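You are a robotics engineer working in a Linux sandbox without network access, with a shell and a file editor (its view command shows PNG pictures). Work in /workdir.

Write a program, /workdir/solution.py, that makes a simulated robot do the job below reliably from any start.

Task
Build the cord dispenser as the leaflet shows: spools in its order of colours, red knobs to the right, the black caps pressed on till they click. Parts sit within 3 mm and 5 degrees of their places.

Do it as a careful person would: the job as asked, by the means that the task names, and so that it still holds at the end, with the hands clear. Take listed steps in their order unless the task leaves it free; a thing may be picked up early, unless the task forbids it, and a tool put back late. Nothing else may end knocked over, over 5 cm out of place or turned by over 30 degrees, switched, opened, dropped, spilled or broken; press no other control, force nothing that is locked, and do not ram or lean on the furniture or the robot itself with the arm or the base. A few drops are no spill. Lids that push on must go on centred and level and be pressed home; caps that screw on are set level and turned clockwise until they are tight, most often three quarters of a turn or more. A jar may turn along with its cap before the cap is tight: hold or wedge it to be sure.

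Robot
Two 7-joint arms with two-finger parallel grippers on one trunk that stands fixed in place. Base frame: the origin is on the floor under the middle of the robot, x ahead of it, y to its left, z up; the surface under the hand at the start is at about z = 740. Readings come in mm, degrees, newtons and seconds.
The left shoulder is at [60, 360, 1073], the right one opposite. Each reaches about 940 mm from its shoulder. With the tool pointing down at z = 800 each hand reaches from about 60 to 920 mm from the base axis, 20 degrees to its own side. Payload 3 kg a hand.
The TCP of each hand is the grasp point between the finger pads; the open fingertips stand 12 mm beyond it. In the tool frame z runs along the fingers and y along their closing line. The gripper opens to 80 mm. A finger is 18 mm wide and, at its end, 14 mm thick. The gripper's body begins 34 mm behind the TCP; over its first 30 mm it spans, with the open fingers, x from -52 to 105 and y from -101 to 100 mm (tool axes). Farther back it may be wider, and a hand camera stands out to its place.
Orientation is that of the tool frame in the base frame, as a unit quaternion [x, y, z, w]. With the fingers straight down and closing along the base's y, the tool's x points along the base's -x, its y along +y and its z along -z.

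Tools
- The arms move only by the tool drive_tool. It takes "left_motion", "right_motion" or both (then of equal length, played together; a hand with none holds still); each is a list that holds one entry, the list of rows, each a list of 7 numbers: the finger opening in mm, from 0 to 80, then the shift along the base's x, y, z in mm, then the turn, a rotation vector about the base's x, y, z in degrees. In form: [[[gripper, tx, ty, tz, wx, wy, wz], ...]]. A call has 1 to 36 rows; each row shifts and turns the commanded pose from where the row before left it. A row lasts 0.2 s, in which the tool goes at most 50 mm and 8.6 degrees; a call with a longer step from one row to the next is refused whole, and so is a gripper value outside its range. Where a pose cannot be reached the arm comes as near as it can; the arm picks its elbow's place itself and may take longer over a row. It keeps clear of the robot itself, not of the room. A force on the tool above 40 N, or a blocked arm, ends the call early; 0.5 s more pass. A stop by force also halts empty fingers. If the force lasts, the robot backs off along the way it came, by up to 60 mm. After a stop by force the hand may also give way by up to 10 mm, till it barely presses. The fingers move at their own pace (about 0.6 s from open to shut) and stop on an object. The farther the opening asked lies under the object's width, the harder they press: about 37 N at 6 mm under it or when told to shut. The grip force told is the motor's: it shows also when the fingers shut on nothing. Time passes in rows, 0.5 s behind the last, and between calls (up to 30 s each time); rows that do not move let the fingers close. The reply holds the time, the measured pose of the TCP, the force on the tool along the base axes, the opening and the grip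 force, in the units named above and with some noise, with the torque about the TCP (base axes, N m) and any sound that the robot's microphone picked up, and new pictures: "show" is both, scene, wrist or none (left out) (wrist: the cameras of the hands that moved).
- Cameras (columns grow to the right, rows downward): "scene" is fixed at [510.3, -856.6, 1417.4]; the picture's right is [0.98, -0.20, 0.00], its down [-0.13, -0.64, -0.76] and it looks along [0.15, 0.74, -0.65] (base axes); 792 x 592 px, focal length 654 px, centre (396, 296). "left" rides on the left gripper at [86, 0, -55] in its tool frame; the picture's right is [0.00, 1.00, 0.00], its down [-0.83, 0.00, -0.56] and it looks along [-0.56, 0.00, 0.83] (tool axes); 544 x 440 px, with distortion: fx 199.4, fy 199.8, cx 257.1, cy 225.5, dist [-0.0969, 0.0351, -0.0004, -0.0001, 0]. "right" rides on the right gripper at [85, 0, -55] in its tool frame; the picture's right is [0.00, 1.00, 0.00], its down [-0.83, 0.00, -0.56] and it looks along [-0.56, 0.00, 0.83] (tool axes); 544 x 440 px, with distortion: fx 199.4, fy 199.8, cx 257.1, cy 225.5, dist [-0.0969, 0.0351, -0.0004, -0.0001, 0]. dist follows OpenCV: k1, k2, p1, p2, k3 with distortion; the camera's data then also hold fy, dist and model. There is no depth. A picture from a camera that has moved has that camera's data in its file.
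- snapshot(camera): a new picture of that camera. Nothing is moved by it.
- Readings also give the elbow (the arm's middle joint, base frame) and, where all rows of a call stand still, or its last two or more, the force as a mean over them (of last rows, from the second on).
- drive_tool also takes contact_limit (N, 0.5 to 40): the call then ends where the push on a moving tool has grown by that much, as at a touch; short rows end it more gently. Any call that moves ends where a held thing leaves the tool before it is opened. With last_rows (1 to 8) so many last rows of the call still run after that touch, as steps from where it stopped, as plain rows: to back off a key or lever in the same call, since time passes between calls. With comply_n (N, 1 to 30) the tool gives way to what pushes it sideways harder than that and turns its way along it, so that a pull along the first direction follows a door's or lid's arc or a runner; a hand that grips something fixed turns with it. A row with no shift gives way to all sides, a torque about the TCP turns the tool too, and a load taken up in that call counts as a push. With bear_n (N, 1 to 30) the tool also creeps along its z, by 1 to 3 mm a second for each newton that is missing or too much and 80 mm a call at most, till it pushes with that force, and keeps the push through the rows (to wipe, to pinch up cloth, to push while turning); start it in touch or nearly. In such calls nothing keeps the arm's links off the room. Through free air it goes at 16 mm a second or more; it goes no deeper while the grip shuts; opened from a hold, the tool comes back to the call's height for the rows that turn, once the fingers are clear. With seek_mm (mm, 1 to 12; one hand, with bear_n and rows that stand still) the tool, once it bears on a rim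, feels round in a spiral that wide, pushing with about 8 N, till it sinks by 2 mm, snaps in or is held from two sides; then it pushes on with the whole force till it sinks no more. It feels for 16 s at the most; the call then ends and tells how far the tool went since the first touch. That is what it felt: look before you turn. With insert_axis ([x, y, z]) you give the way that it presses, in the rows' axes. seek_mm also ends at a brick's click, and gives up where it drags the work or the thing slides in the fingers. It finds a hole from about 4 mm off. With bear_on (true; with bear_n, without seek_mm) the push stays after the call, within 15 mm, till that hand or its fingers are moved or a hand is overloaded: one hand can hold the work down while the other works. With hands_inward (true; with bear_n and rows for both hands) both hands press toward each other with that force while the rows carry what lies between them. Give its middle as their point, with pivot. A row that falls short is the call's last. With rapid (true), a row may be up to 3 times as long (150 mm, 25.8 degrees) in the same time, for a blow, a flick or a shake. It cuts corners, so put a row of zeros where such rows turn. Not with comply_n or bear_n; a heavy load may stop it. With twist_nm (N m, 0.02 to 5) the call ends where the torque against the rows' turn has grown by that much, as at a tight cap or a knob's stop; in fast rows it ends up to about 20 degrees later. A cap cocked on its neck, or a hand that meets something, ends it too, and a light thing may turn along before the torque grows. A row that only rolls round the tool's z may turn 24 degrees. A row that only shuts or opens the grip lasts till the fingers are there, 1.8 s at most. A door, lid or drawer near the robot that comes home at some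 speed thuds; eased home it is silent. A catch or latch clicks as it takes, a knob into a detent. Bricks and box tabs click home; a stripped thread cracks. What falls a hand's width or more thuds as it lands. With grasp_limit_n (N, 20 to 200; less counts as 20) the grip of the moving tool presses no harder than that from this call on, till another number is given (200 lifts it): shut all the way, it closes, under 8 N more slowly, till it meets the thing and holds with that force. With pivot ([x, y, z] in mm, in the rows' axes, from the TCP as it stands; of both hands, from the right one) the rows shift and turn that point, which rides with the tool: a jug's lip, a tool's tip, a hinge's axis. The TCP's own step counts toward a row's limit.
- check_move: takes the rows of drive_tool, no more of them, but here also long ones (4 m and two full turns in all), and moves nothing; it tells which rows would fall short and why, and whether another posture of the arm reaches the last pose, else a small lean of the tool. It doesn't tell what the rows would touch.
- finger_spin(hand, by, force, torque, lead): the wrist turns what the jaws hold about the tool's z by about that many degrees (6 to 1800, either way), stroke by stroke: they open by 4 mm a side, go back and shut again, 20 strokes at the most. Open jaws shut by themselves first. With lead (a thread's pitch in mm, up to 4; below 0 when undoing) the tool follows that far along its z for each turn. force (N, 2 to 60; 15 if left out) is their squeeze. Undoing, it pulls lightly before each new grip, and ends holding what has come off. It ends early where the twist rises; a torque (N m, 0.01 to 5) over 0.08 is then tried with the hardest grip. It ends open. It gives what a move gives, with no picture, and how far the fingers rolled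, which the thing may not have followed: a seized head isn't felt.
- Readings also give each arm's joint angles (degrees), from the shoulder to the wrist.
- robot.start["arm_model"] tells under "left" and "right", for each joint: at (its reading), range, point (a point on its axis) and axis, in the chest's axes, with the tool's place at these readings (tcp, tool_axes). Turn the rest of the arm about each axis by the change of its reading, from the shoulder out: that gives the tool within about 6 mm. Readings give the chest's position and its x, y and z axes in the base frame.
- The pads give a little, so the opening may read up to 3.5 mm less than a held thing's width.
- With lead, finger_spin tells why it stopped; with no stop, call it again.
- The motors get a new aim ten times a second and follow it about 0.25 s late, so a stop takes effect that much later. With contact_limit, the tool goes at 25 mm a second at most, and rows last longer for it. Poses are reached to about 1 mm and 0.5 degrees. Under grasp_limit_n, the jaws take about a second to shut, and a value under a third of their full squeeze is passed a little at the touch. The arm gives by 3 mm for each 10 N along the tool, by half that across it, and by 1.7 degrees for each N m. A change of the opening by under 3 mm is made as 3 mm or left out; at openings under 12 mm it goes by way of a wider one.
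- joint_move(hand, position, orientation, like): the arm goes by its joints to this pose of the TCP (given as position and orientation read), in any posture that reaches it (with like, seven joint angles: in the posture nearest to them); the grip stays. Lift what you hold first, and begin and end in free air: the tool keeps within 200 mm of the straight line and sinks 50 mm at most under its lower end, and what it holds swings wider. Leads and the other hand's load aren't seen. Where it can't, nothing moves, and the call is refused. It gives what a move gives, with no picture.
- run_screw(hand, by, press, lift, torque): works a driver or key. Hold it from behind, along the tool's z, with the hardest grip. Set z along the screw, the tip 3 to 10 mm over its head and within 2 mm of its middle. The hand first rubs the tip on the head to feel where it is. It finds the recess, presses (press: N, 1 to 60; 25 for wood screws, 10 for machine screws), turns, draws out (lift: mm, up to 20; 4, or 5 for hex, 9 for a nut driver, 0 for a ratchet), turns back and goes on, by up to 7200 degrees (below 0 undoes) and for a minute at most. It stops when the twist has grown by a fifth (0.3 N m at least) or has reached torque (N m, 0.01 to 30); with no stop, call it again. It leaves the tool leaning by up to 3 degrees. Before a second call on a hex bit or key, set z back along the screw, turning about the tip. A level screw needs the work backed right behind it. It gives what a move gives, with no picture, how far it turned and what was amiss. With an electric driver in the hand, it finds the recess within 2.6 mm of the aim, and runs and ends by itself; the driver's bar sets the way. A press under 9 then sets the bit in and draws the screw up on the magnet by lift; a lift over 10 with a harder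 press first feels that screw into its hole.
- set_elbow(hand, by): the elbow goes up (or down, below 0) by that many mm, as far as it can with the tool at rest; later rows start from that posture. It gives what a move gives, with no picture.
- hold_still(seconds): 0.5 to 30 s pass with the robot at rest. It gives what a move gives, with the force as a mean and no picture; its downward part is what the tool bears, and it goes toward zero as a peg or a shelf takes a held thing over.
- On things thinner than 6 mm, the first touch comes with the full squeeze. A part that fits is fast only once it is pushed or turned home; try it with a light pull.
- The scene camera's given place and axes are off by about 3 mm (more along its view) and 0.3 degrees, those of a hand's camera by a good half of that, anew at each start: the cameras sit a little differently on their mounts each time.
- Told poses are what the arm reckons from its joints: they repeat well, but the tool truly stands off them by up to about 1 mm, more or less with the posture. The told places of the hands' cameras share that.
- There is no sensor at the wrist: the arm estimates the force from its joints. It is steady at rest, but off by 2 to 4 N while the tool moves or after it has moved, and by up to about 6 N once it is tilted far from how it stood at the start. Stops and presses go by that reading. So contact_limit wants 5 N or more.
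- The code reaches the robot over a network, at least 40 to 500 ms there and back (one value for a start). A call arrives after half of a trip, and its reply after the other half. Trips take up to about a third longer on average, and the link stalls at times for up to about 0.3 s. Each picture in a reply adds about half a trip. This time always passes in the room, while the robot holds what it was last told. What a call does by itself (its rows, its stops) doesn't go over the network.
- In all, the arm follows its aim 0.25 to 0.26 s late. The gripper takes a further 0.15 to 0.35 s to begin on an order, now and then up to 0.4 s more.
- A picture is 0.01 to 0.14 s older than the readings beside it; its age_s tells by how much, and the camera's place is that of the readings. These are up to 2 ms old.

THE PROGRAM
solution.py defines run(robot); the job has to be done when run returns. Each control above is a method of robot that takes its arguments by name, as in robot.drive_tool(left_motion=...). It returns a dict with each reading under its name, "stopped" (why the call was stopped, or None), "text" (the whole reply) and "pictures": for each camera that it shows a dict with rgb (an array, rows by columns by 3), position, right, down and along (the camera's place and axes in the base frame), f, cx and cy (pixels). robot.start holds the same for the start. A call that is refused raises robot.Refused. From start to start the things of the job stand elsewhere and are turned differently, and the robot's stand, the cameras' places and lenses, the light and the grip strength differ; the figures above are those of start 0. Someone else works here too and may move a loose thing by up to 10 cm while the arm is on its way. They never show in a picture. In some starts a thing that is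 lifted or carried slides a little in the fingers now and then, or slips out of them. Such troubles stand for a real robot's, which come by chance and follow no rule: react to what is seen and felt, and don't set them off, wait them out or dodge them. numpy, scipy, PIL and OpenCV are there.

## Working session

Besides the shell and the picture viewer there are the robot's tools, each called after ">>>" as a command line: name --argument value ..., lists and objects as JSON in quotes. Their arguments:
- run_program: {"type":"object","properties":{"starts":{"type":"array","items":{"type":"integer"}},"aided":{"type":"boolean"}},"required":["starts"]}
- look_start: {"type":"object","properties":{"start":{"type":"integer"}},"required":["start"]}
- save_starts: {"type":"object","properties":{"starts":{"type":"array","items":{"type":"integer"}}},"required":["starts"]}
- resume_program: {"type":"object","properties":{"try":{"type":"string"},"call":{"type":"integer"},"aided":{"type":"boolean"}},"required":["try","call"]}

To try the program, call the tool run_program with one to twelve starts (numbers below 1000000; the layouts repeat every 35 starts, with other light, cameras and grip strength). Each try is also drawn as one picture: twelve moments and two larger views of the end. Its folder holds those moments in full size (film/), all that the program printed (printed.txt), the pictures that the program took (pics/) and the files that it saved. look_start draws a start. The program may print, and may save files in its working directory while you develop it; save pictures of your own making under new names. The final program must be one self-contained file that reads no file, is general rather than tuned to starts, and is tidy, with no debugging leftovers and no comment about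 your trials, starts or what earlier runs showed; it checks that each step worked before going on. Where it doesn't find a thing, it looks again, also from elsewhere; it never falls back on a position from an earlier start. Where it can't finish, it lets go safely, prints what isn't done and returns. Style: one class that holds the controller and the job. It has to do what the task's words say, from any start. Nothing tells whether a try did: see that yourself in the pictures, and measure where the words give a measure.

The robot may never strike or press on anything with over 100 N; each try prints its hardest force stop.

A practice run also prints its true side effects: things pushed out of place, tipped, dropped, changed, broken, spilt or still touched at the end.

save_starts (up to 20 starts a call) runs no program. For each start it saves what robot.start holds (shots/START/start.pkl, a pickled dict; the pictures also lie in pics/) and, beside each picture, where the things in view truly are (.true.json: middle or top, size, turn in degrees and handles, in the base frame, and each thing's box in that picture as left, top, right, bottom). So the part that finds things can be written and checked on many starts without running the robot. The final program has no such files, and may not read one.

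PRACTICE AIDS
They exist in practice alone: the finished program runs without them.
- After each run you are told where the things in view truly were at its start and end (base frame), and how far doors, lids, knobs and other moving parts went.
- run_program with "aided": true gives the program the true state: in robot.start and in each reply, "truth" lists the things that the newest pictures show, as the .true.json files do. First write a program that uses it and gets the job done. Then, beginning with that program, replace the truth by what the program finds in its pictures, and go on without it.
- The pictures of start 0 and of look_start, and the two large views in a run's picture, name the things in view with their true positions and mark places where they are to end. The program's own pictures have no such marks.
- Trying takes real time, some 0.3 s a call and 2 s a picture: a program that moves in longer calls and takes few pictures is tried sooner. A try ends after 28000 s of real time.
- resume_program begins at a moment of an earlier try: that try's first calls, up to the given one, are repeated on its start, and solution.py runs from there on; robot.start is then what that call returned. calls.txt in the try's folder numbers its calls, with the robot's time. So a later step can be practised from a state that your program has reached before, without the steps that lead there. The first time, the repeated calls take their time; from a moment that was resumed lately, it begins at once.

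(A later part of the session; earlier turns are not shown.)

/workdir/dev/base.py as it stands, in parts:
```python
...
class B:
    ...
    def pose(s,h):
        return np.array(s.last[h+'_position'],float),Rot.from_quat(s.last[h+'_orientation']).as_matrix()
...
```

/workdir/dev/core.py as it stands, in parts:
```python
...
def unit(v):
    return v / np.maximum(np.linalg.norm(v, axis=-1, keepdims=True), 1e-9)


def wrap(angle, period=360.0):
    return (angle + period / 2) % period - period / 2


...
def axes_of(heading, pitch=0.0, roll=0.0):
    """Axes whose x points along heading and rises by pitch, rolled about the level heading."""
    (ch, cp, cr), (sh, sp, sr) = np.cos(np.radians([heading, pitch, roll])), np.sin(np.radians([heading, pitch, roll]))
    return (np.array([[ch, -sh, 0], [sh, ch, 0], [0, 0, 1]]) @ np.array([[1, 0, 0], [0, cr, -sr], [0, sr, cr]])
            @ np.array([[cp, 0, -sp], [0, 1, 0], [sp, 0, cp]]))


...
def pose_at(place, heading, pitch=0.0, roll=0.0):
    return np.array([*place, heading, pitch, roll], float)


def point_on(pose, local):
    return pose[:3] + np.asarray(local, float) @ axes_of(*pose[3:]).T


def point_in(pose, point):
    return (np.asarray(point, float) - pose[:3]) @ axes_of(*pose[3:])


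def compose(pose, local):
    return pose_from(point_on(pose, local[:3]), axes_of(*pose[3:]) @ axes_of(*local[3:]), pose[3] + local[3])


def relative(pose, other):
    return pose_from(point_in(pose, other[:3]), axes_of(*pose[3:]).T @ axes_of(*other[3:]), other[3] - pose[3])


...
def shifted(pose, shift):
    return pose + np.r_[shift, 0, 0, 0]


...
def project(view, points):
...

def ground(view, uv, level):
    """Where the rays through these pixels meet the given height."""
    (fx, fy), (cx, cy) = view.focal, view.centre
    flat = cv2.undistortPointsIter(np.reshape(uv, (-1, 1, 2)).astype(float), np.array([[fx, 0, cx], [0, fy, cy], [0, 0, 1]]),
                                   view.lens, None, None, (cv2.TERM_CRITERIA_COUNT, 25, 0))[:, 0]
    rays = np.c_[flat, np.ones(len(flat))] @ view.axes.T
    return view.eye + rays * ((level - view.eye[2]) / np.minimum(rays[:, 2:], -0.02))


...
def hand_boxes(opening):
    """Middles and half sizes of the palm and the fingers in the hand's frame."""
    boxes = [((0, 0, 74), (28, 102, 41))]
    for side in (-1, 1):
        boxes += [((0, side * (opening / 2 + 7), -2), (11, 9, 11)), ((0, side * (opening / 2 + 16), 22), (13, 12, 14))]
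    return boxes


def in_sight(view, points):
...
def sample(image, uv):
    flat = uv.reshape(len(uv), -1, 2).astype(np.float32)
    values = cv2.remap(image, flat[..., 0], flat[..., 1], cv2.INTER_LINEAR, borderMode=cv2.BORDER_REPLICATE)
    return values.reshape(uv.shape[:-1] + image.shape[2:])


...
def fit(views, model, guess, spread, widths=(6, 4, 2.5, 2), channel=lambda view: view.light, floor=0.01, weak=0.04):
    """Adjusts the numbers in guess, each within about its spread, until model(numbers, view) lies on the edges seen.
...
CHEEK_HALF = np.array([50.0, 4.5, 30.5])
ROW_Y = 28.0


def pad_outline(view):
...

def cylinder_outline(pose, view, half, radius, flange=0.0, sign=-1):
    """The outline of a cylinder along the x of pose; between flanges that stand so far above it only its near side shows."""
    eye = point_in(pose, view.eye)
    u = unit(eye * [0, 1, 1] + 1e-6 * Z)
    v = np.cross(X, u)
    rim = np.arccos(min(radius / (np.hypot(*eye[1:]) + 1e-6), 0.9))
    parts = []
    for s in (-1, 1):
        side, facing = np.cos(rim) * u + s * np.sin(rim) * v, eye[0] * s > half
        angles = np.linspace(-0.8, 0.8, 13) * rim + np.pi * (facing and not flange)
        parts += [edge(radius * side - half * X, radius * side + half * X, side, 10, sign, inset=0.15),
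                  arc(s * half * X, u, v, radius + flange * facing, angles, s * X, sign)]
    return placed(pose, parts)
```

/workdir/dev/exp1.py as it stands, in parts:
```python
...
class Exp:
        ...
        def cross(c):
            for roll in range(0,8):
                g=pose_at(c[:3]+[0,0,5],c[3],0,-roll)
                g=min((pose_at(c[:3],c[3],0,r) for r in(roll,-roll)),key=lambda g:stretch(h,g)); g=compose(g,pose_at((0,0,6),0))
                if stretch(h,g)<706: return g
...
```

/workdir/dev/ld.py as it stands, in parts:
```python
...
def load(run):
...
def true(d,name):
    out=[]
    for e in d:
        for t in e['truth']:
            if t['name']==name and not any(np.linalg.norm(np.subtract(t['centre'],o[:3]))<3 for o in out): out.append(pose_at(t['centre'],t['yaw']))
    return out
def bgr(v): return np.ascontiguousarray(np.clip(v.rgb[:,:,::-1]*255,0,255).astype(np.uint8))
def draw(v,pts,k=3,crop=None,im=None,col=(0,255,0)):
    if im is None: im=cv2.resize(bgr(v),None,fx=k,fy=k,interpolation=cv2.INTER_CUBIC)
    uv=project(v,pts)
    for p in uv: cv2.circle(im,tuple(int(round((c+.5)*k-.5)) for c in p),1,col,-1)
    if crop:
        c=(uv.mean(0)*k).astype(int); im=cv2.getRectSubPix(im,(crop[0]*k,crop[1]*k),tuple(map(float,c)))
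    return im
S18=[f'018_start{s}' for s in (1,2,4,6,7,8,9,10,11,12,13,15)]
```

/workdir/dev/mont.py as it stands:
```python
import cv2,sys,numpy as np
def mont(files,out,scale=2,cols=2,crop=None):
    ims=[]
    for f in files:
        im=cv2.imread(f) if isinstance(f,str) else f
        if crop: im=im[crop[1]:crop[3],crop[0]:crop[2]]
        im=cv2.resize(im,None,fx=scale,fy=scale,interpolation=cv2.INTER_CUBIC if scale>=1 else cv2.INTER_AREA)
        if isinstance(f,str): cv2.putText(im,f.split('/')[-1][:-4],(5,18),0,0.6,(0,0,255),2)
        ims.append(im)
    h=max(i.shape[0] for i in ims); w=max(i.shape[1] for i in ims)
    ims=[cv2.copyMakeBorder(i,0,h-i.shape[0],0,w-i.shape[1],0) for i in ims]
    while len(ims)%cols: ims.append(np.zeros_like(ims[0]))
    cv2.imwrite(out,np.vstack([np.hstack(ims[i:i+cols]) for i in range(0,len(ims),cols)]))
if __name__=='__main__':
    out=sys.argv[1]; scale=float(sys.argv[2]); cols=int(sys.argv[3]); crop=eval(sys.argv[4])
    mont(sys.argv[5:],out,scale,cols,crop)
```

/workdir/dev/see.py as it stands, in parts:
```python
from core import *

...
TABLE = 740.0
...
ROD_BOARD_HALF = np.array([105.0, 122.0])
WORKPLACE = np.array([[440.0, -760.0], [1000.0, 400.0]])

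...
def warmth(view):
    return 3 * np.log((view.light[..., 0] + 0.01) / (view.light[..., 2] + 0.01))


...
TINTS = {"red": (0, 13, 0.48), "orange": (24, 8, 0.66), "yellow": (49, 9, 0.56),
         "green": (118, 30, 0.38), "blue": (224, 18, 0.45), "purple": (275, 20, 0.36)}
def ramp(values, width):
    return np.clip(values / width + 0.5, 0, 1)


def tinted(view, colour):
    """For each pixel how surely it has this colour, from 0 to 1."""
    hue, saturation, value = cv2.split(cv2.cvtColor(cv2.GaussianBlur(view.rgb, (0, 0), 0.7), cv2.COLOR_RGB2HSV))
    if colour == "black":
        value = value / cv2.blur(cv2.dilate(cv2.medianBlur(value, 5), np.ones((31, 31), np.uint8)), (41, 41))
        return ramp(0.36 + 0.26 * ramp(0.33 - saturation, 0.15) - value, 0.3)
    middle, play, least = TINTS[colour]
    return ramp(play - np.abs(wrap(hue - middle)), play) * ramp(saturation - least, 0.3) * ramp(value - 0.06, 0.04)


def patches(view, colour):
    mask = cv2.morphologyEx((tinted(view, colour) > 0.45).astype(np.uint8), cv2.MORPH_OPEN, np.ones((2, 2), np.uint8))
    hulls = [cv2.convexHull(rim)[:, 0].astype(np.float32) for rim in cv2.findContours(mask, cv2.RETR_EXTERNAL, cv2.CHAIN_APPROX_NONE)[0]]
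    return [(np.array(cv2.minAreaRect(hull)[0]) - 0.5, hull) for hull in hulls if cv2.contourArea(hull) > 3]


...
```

View /workdir/w/a.png

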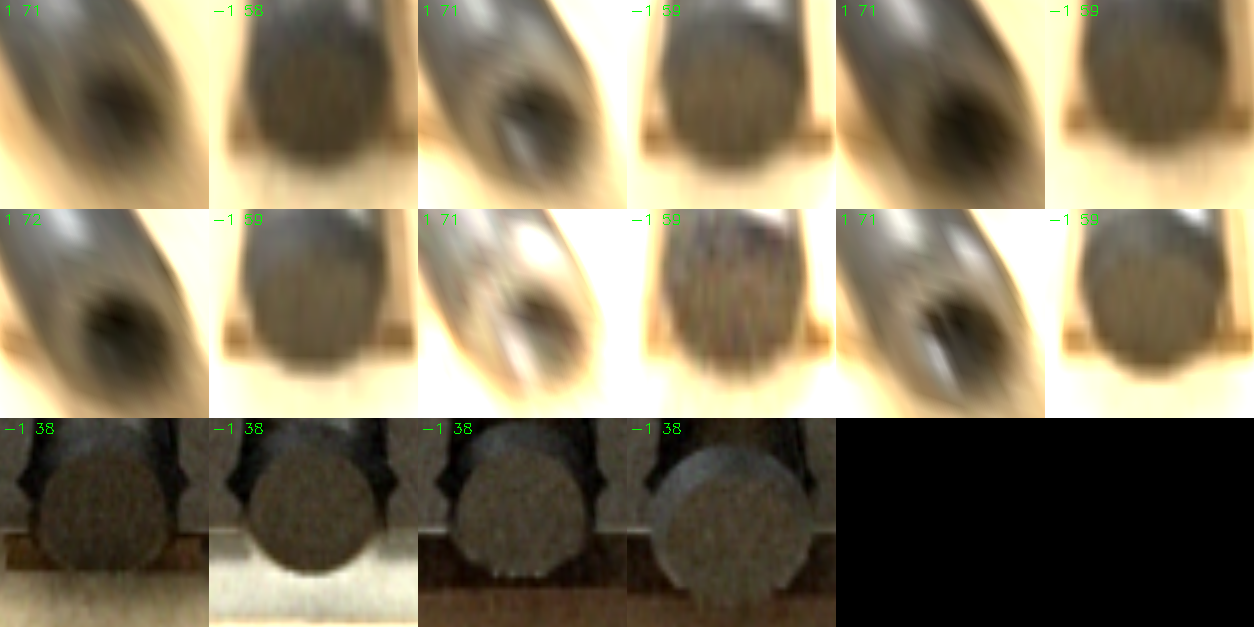

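```bash
cd /workdir; python3 -c "
import sys; sys.path.insert(0,'dev')
from ld import *
ims=[]
for s in ('013_start0','013_start14'):
    d=load(s)
    ims+=[cv2.resize(bgr(e['v'])[0:130,205:305],None,fx=3,fy=3,interpolation=cv2.INTER_CUBIC) for e in d if e['tag'] in('rod held1','rod front')]
top=np.hstack(ims)
ims=[]
for s in (8,12):
    d=load(f'018_start{s}')
    ims+=[bgr(e['v'])[60:360,110:410] for e in d if e['tag'] in('rod',)]
cv2.imwrite('w/a.png',np.vstack([top,np.hstack(ims)]))
"
```

```text
(no output)
```

View /workdir/w/a.png

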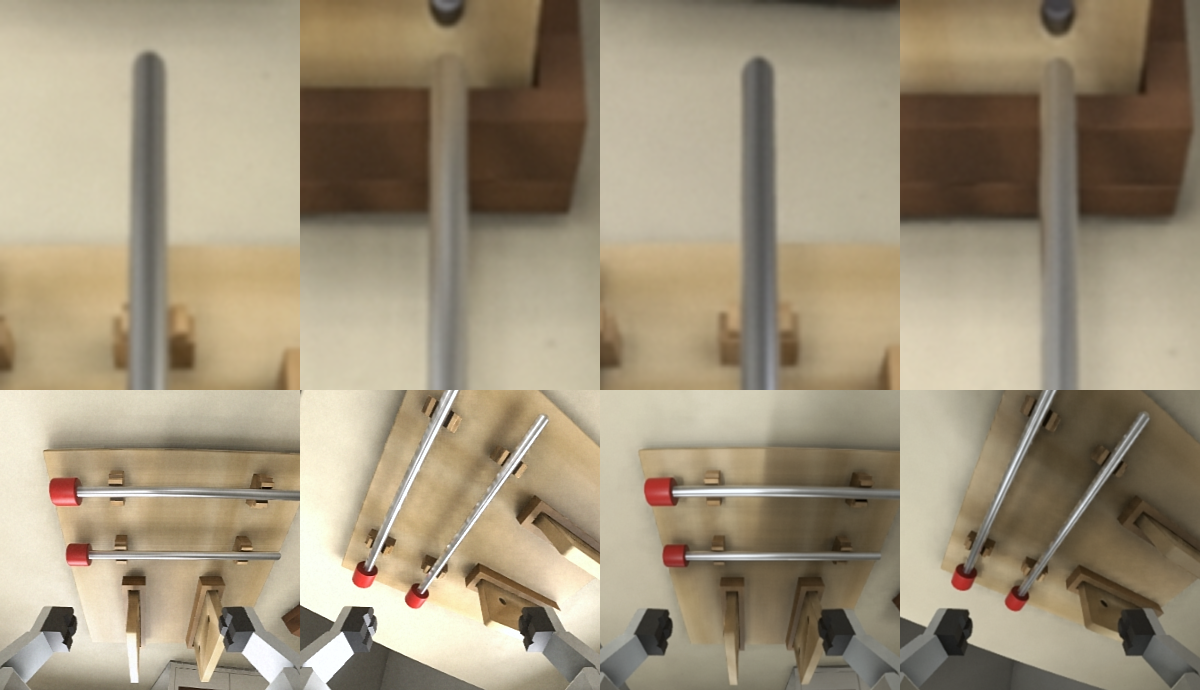

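```bash
cd /workdir; cat >> dev/core.py <<'E'


def rod_outline(pose, view):
    """A rod's frame lies in the middle of its knob, x toward its tip. The knob is warmer than all round it, the shaft cooler."""
    shaft = cylinder_outline(compose(pose, pose_at((96, 0, 0), 0)), view, 80, 3.5, 0, 1, 36)
    tip = cylinder_outline(compose(pose, pose_at((ROD_TIP - 3.7, 0, 0), 0)), view, 3, 3.1, 0, 1)
    return np.vstack([cylinder_outline(pose, view, 8.7, 9.9), shaft[np.abs(shaft[:, 3:6] @ axes_of(*pose[3:])[:, 0]) > 0.9], tip[-13:]])
E
python3 - <<'E'
s=open('/workdir/dev/core.py').read()
s=s.replace('flange=0.0, sign=-1):','flange=0.0, sign=-1, count=10):').replace('side, 10, sign, inset=0.15)','side, count, sign, inset=1.5 / count)').replace('ROW_Y = 28.0\n','ROW_Y = 28.0\nROD_TIP = 179.0\n')
open('/workdir/dev/core.py','w').write(s)
E
cat > w/t5.py <<'E'
import sys; sys.path.insert(0,'dev')
from ld import *
E=[];C=[]
for run in S18:
    d=load(run); V=[e['v'] for e in d if e['tag']=='rod']
    t=sorted(true(d,'spool rod'),key=lambda p:p[0])[1]; t[3]=wrap(t[3],180)+90; t=compose(t,pose_at((-85,0,-.5),0))
    g=t+np.r_[np.random.randn(3)*2,np.random.randn()*1.5,0,0]
    x,sc=fit(V,rod_outline,g,[6,6,3,3,1,0],(8,6,4,3,2),warmth,5,0.015); E.append(np.r_[relative(t,x)[:5],sc])
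    V=[e['v'] for e in d if e['tag']=='cheek']; t=max(true(d,'dispenser cheek'),key=lambda p:p[1]); t[3]+=90
    for k in range(3):
        g=t+np.r_[np.random.randn(2)*2,0,np.random.randn()*1.5,0,0]
        x,sc=fit(V,cheek_outline,g,[5,5,1,3,0,0],(8,6,4,3,2),floor=0.02); C.append(np.r_[relative(t,x)[:4],sc])
print(np.array(E)); print(np.array(C).reshape(12,-1))
for run in ('013_start0','013_start14'):
    d=load(run)
    for e in d:
        if e['tag'].startswith('rod ') :
            v=e['v']; x,sc=fit([v],lambda x,v:rod_outline(compose(v.hand,x),v),e['held'],[2,.7,2,1,4,0],(8,6,4,3,2),warmth,5,0.015)
            print(e['tag'],relative(e['held'],x),point_in(e['held'],point_on(x,(179,0,0))),round(sc,2))
E
python3 w/t5.py
```

```text
[[-0.97 -1.74 -2.05  0.56  1.75  0.66]
 [-0.59 -1.34 -0.97  0.27  0.45  0.7 ]
 [-2.04 -0.48 -1.02  0.69  1.82  0.7 ]
 [-1.1  -1.33 -0.94  0.29  0.53  0.6 ]
 [-1.25 -2.4  -1.59  1.15  1.53  0.66]
 [-0.94 -0.77 -0.55  0.52  1.14  0.73]
 [ 0.04 -2.19 -1.49  0.76  0.61  0.71]
 [-1.01 -1.71 -1.11  0.01  0.18  0.57]
 [-0.41 -0.62 -2.67  0.09  1.01  0.63]
 [-0.36 -1.39 -0.39  0.2   0.55  0.72]
 [-0.36 -3.06 -2.13  0.98  1.07  0.68]
 [-2.28 -1.87 -1.29  0.76  0.73  0.71]]
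[[-0.2   0.3   0.32  0.27  0.67 -0.21  0.3   0.33  0.27  0.67 -0.81 -1.59  0.07  4.25  0.36]
 [-0.65 -0.07 -0.25  0.54  0.71 -0.65 -0.08 -0.23  0.57  0.73 -0.63 -0.07 -0.23  0.57  0.73]
 [ 0.37 -0.2  -0.41 -0.12  0.64  0.39 -0.23 -0.36 -0.14  0.63  0.37 -0.22 -0.4  -0.17  0.65]
 [ 0.43 -0.58 -0.01  0.46  0.71  0.42 -0.57 -0.02  0.46  0.71  0.43 -0.57 -0.02  0.47  0.71]
 [-0.22  0.35  0.39  0.66  0.56 -0.14  0.36  0.42  0.67  0.56 -0.34  0.33  0.43  0.67  0.57]
 [ 0.3   0.22  0.22  0.05  0.76  0.33  0.21  0.24  0.04  0.73  0.32  0.22  0.22  0.04  0.74]
 [-0.93  0.64  0.25  0.99  0.63 -0.93  0.65  0.25  0.99  0.64 -0.91  0.65  0.24  0.99  0.63]
 [ 0.23 -1.18  0.39  0.24  0.67  0.23 -1.19  0.42  0.26  0.67  0.25 -0.98  0.06  0.01  0.46]
 [-0.53  1.15 -0.87 -0.28  0.64 -0.65  1.15 -0.86 -0.26  0.67 -0.54  1.15 -0.86 -0.25  0.66]
 [ 0.24  0.17  0.75  0.2   0.71  0.55  0.21  0.77  0.24  0.78  0.27  0.19  0.75  0.2   0.69]
 [-0.06  0.58  0.35  1.02  0.6  -0.07  0.59  0.35  1.02  0.6  -0.07  0.58  0.38  1.04  0.59]
 [ 0.41 -1.33  0.34  0.73  0.68  0.45 -1.31  0.28  0.68  0.67  0.4  -1.37  0.43  0.79  0.69]]
rod held0 [-0.63 -0.03 -1.89  0.26 -0.7  -0.25] [178.36   0.75  -4.07] 0.75
rod held1 [-0.55 -0.15 -4.76  0.2   0.27 -0.2 ] [178.44   0.47  -3.92] 0.75
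rod front [-1.58 -0.08 -9.18 -0.    3.8   0.  ] [177.03  -0.08   2.68] 0.57
rod held0 [-0.74 -0.07 -1.08  0.44  0.2  -0.43] [178.26   1.3   -0.47] 0.83
rod held1 [-0.32 -0.08 -2.8   0.38  0.72 -0.38] [178.66   1.13  -0.56] 0.79
rod front [-0.82  0.34 -4.95 -0.18  1.41  0.18] [178.12  -0.25  -0.53] 0.72
```

```bash
cd /workdir; cat > w/t4.py <<'E'
import sys; sys.path.insert(0,'dev')
from ld import *
ims=[]
def show(v,t,k=5,c=(60,60)):
    o=rod_outline(t,v); o=o[:46]; o=o[in_sight(v,o[:,:3])]
    w=warmth(v); im2=cv2.cvtColor(cv2.resize(np.clip(w*30+30,0,255).astype(np.uint8),None,fx=k,fy=k,interpolation=cv2.INTER_CUBIC),cv2.COLOR_GRAY2BGR)
    return [draw(v,o[:,:3],k,c),draw(v,o[:,:3],k,c,im2,(0,0,255))]
for run in ('018_start8',):
    d=load(run); V=[e['v'] for e in d if e['tag']=='rod']
    t=sorted(true(d,'spool rod'),key=lambda p:p[0])[1]; t[3]=wrap(t[3],180)+90; t=compose(t,pose_at((-85,0,-.5),0))
    for v in V: ims+=show(v,t)
d=load('013_start0')
for e in d:
    if e['tag'] in('rod held0','rod front'): ims+=show(e['v'],compose(e['v'].hand,e['held']),4,(75,75))
mont(ims,'w/a.png',1,4)
E
python3 w/t4.py
```

```text
(no output)
```

View /workdir/w/a.png

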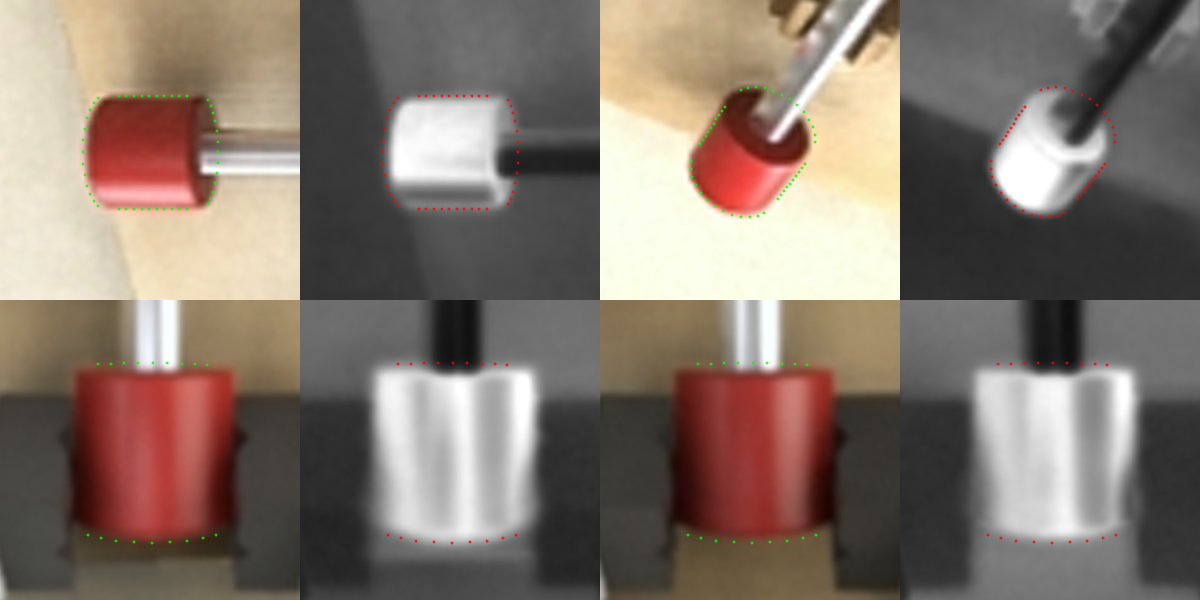

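```bash
cd /workdir; python3 - <<'E'
s=open('dev/core.py').read()
s=s[:s.index('def rod_outline')]+'''def rod_outline(pose, view):
    """A rod's frame lies in the middle of its knob, x toward its tip."""
    shaft = cylinder_outline(compose(pose, pose_at((100, 0, 0), 0)), view, 82, 3.3, 0, -1, 14)
    tip = cylinder_outline(compose(pose, pose_at((ROD_TIP - 3.7, 0, 0), 0)), view, 3, 3.1)
    return np.vstack([cylinder_outline(pose, view, 8.2, 9.8), shaft[:14], shaft[27:41], tip[-13:]])
'''
s=s.replace('''boxes += [((0, side * (opening / 2 + 7), -2), (11, 9, 11)), ((0, side * (opening / 2 + 16), 22), (13, 12, 14))]''','''boxes += [((0, side * (opening / 2 + 8.6), -2), (11, 7.4, 11)), ((0, side * (opening / 2 + 16), 22), (13, 12, 14))]''')
open('dev/core.py','w').write(s)
s=open('dev/see.py').read()
s=s.replace('from core import *','from itertools import permutations\nfrom core import *')
s+='''

def rod_tint(view):
    """High on a red knob and on a steel shaft, which is cooler than the wood and the table round it."""
    return tinted(view, "red") - np.minimum(warmth(view), 2.5) / 3


def shaft_heading(views, knob):
    """The way in which a shaft leads off from this place, and how clearly it does."""
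    headings, scores = np.arange(-180.0, 180.0, 1.0), 0
    along = np.stack([np.cos(np.radians(headings)), np.sin(np.radians(headings)), np.full(len(headings), -0.015)], 1)[:, None]
    line = knob + along * np.arange(16.0, 172.0, 4)[:, None]
    for view in views:
        image, aside = cv2.GaussianBlur(rod_tint(view), (0, 0), 1.0), 8 * unit(np.cross(along, view.eye - line))
        middle, one, other = (sample(image, project(view, line + k * aside)) for k in (0, 1, -1))
        stands_out = np.clip((middle - np.maximum(one, other)) / 0.1, 0, 1)
        scores = scores + (stands_out * in_sight(view, line)).mean(1) / len(views)
    return headings[scores.argmax()], scores.max()


def hollowness(view, cap, end):
    """How much darker than its rim the middle of this end of a cap is: near 0 at the closed end."""
    turn = np.arange(24) * np.pi / 12
    discs = np.array([[(8.5 * end, r * np.cos(a), r * np.sin(a)) for a in turn] for r in (1.5, 3.0, 4.5, 6.0)])
    value = sample(view.rgb.max(2), project(view, point_on(cap, discs)))
    return 1 - np.percentile(value[:3], 15) / np.percentile(value[2:], 70)


def read_leaflet(view):
    """The colours of the back row and the front row, from left to right, in the leaflet's picture from above."""
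    spots = {}
    for colour in TINTS:
        rays = np.array([ray_through(view, middle)[0] for middle, _ in patches(view, colour, 0.6)]).reshape(-1, 3)
        upright = view.eye + rays * (LEAFLET_X - view.eye[0]) / np.maximum(rays[:, :1], 0.05)
        spots[colour] = (upright[:, 1:] * [-1, 1])[upright[:, 2] > TABLE - 20]
    if not all(map(len, spots.values())):
        return None
    grid = np.array([(column, row, 1) for row in (1, 0) for column in range(3)], float)
    orders, best = np.array(list(permutations(range(6)))), (0.12, None)
    for seed in spots["purple"]:
        near = [group[np.argsort(np.linalg.norm(group - seed, axis=1))[:count]]
                for group, count in zip(spots.values(), (3, 2, 2, 1, 1, 1))]
        for six in product(*near):
            points = np.array(six)[orders]
            frames = np.linalg.pinv(grid) @ points
            across, up = frames[:, 0], frames[:, 1]
            square = (across[:, 0] > 4 * np.abs(across[:, 1])) & (up[:, 1] > 2 * np.abs(up[:, 0]))
            miss = np.where(square, np.abs(grid @ frames - points).max((1, 2)) / (np.abs(across[:, 0]) + 1e-6), 9)
            if miss.min() < best[0]:
                best = miss.min(), np.array(list(spots))[orders[miss.argmin()]].reshape(2, 3).tolist()
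    return best[1]
'''
s=s.replace('import permutations','import permutations, product').replace('WORKPLACE =','LEAFLET_X = 980.0\nWORKPLACE =')
s=s.replace('def tinted(view, colour):','def tinted(view, colour, vivid=1.0):').replace('ramp(saturation - least, 0.3)','ramp(saturation - vivid * least, 0.3)').replace('def patches(view, colour):','def patches(view, colour, vivid=1.0):').replace('(tinted(view, colour) > 0.45)','(tinted(view, colour, vivid) > 0.45)')
open('dev/see.py','w').write(s)
s=open('dev/core.py').read()
s=s.replace('''def ground(view, uv, level):
    """Where the rays through these pixels meet the given height."""
''','''def ray_through(view, uv):
''').replace('''    rays = np.c_[flat, np.ones(len(flat))] @ view.axes.T
''','''    return np.c_[flat, np.ones(len(flat))] @ view.axes.T


def ground(view, uv, level):
    """Where the rays through these pixels meet the given height."""
    rays = ray_through(view, uv)
''')
open('dev/core.py','w').write(s)
E
cat > w/t5.py <<'E'
import sys; sys.path.insert(0,'dev')
from ld import *
E=[];ims=[]
for run in S18:
    d=load(run); V=[e['v'] for e in d if e['tag']=='rod']
    t=sorted(true(d,'spool rod'),key=lambda p:p[0])[1]; t[3]=wrap(t[3],180)+90; t=compose(t,pose_at((-85,0,-.5),0))
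    g=t+np.r_[np.random.randn(3)*1.5,0,0,0]; g[3],cl=shaft_heading(V,g[:3]); ch=min(true(d,'dispenser cheek'),key=lambda p:p[1])
    x,sc=fit(V,rod_outline,g,[6,6,3,3,1,0],(8,6,4,3,2),rod_tint,1,0.03)
    C=sorted(true(d,'rod cap'),key=lambda p:p[1]); W=[e['v'] for e in d if e['tag']=='cap']
    for c in C: c[3]=-90
    v=[e['v'] for e in d if e['tag']=='leaflet'][0]; t0=time.time()
    print(np.r_[relative(t,x)[:5],sc,cl,g[3]-t[3],hollowness(W[0],C[1],1),hollowness(W[1],C[0],-1)],read_leaflet(v),round(time.time()-t0,1))
    p=true(d,'dispenser plinth')[0]; sb=true(d,'spool board')[0]; u=project(v,np.array([sb[0]+185,p[1]-110,800.])); ims.append(cv2.resize(cv2.getRectSubPix(bgr(v),(90,70),tuple(map(float,u))),None,fx=3,fy=3,interpolation=cv2.INTER_CUBIC))
mont(ims,'w/a.png',1,4)
for run in ('013_start0','013_start14'):
    d=load(run)
    for e in d:
        if e['tag'].startswith('rod ') :
            v=e['v']; x,sc=fit([v],lambda x,v:rod_outline(compose(v.hand,x),v),e['held'],[2,.7,2,1,4,0],(8,6,4,3,2),rod_tint,1,0.03)
            print(e['tag'],relative(e['held'],x),point_in(e['held'],point_on(x,(179,0,0))),round(sc,2))
E
python3 w/t5.py
```

```text
[-0.27 -1.45 -1.47 -0.01  0.57  0.61  1.   -1.    0.52  0.07] None 0.0
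[-0.4  -1.21 -0.91  0.15  0.24  0.64  1.   -2.    0.54  0.06] None 0.0
[-1.44 -0.27 -0.47 -0.14  0.27  0.52  1.   -2.    0.58  0.11] [['green', 'blue', 'purple'], ['red', 'orange', 'yellow']] 0.0
[-0.82 -1.13 -0.79  0.06  0.1   0.63  1.   -1.    0.71  0.06] None 0.0
[-1.   -2.42 -1.62  0.86  1.12  0.45  0.95 -2.    0.55  0.12] None 0.0
[-0.95 -0.79 -0.65  0.46  1.11  0.57  1.   -2.    0.67  0.07] [['green', 'blue', 'purple'], ['red', 'orange', 'yellow']] 0.0
[-0.06 -2.02 -1.29  0.72  0.58  0.71  1.   -2.    0.65  0.08] None 0.0
[-0.8  -1.64 -1.17 -0.08 -0.    0.68  1.    0.    0.48  0.09] None 0.0
[ 0.12 -0.15 -2.11 -0.4   0.06  0.6   1.   -1.    0.59  0.12] None 0.0
[-0.3  -1.21 -0.3   0.05  0.4   0.64  1.   -2.    0.72  0.07] None 0.0
[-2.32 -3.22 -3.1   1.23  1.93  0.56  0.99 -1.    0.38  0.09] [['green', 'blue', 'purple'], ['red', 'orange', 'yellow']] 0.0
[-2.2  -1.56 -1.09  0.57  0.54  0.66  1.   -2.    0.56  0.03] [['green', 'blue', 'purple'], ['red', 'orange', 'yellow']] 0.0
rod held0 [-0.48 -0.37 -1.62  0.42 -0.79 -0.42] [178.5    0.94  -4.08] 0.82
rod held1 [-0.55 -0.24 -3.31  0.25 -0.2  -0.25] [178.45   0.55  -3.92] 0.86
rod front [-0.68 -0.22 -3.45  0.15  0.29 -0.14] [178.31   0.23  -2.54] 0.7
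rod held0 [ 0.04  0.02  1.09  0.39 -0.66 -0.39] [179.03   1.23  -0.96] 0.82
rod held1 [-0.03  0.   -0.18  0.35 -0.19 -0.35] [178.96   1.09  -0.77] 0.93
rod front [-0.15  0.05 -0.97 -0.02  0.57  0.02] [178.84  -0.01   0.81] 0.75
```

View /workdir/w/a.png

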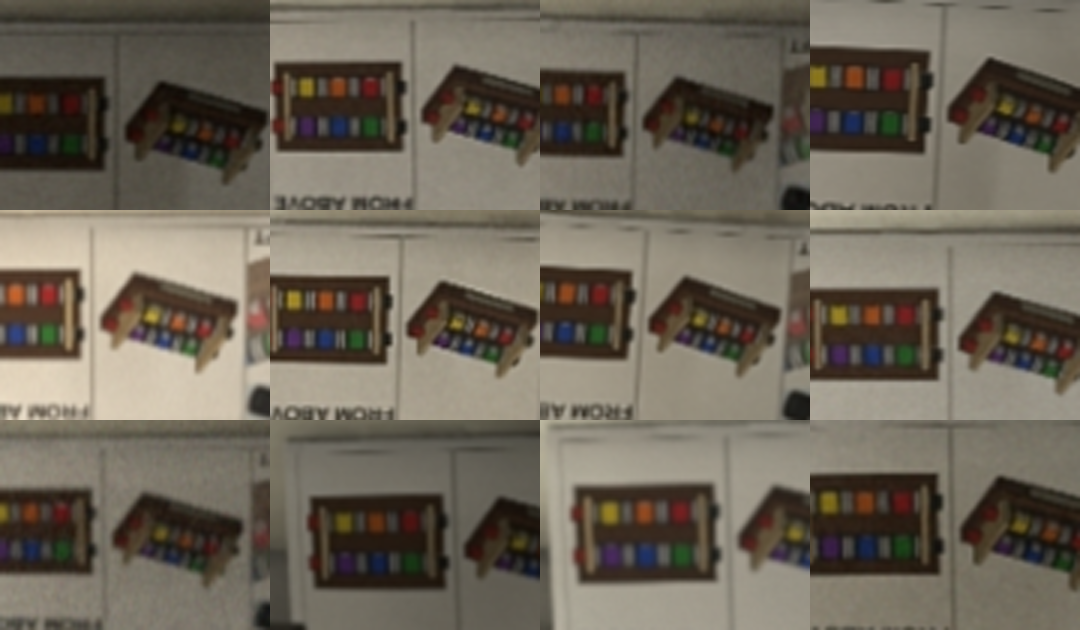

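```bash
cd /workdir; cat > w/t6.py <<'E'
import sys; sys.path.insert(0,'dev')
from ld import *
import see
E=[];F=[]
D=[load(run) for run in S18]
for d in D:
    V=[e['v'] for e in d if e['tag']=='rod']
    t=sorted(true(d,'spool rod'),key=lambda p:p[0])[1]; t[3]=wrap(t[3],180)+90; t=compose(t,pose_at((-85,0,-.5),0))
    x,sc=fit(V,lambda x,v:cylinder_outline(x[:6],v,*x[6:]),np.r_[t,8.2,9.8],[6,6,3,0,0,0,1,1],(6,4,3,2),lambda v:tinted(v,'red'),.5,0.1)
    E.append(np.r_[relative(t,x[:6])[:3],x[6:],sc])
print(np.mean(E,0),np.std(E,0))
src=open('dev/see.py').read()
for viv in (.7,.8,.9,1.):
    g={}; exec(src.replace('patches(view, colour, 0.6)',f'patches(view, colour, {viv})'),g)
    print(viv,[g['read_leaflet']([e['v'] for e in d if e['tag']=='leaflet'][0])==[['green', 'blue', 'purple'], ['red', 'orange', 'yellow']] for d in D])
E
python3 w/t6.py
```

```text
[-1.3  -0.14  0.4   6.75  9.04  0.82] [0.66 0.74 0.58 0.18 0.17 0.08]
0.7 [False, True, False, True, True, True, False, True, False, True, True, False]
0.8 [True, True, False, True, True, True, True, True, True, False, True, False]
0.9 [True, True, True, True, True, True, True, True, True, True, True, True]
1.0 [True, True, True, True, True, True, True, True, True, True, True, True]
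```

```bash
cd /workdir; sed -i 's/patches(view, colour, 0.6)/patches(view, colour)/; s/def tinted(view, colour, vivid=1.0)/def tinted(view, colour)/; s/vivid \* least/least/; s/def patches(view, colour, vivid=1.0)/def patches(view, colour)/; s/tinted(view, colour, vivid)/tinted(view, colour)/' dev/see.py
cat > w/t6.py <<'E'
import sys; sys.path.insert(0,'dev')
from ld import *
D=[load(run) for run in S18]
for fr in (1,0):
  E=[];F=[];G=[]
  for d in D:
    V=[e['v'] for e in d if e['tag']=='rod']
    t=sorted(true(d,'spool rod'),key=lambda p:p[0])[1]; t[3]=wrap(t[3],180)+90; t=compose(t,pose_at((-85,0,-.5),0))
    g=shifted(t,np.random.randn(3)*1.2)
    x,sc=fit(V,lambda x,v:cylinder_outline(x[:6],v,*x[6:],0,1),np.r_[g,8.6,9.9],[6,6,3,0,0,0,fr,fr],(5,4,3,2),lambda v:v.light[...,1])
    E.append(np.r_[relative(t,x[:6])[:3],x[6:],sc])
    y,sc=fit(V,lambda x,v:rod_outline(x,v)[46:],x[:6]+[0,0,0,-1.5,0,0],[0,0,0,3,1,0],(8,6,4,3,2),rod_tint,1,0.03); G.append(np.r_[relative(t,y)[3:5],sc])
    V=[e['v'] for e in d if e['tag']=='cap']; t=min(true(d,'rod cap'),key=lambda p:p[1]); t[3]=-90;  g=shifted(t,np.random.randn(3)*1.2)
    x,sc=fit(V,lambda x,v:cylinder_outline(x[:6],v,*x[6:],0,1),np.r_[g,8.4,9.9],[6,6,3,10,1,0,fr,fr],(5,4,3,2))
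    F.append(np.r_[relative(t,x[:6])[:5],x[6:],sc])
  for A in (E,G,F): print(np.mean(A,0),np.std(A,0))
E
python3 w/t6.py
```

```text
[0.29 0.1  0.69 8.52 9.81 0.93] [0.6  0.73 0.59 0.07 0.04 0.02]
[-0.65 -0.77  0.64] [0.4  0.38 0.12]
[ 0.34  0.17  0.18  1.59 -2.35  8.1   9.96  0.88] [0.38 0.34 0.49 0.49 0.28 0.08 0.06 0.05]
[0.22 0.   0.48 8.6  9.9  0.93] [0.62 0.72 0.57 0.   0.   0.02]
[-0.58 -0.63  0.65] [0.4  0.4  0.12]
[ 0.35  0.22  0.09  0.72 -0.81  8.4   9.9   0.88] [0.39 0.35 0.49 0.48 0.39 0.   0.   0.05]
```

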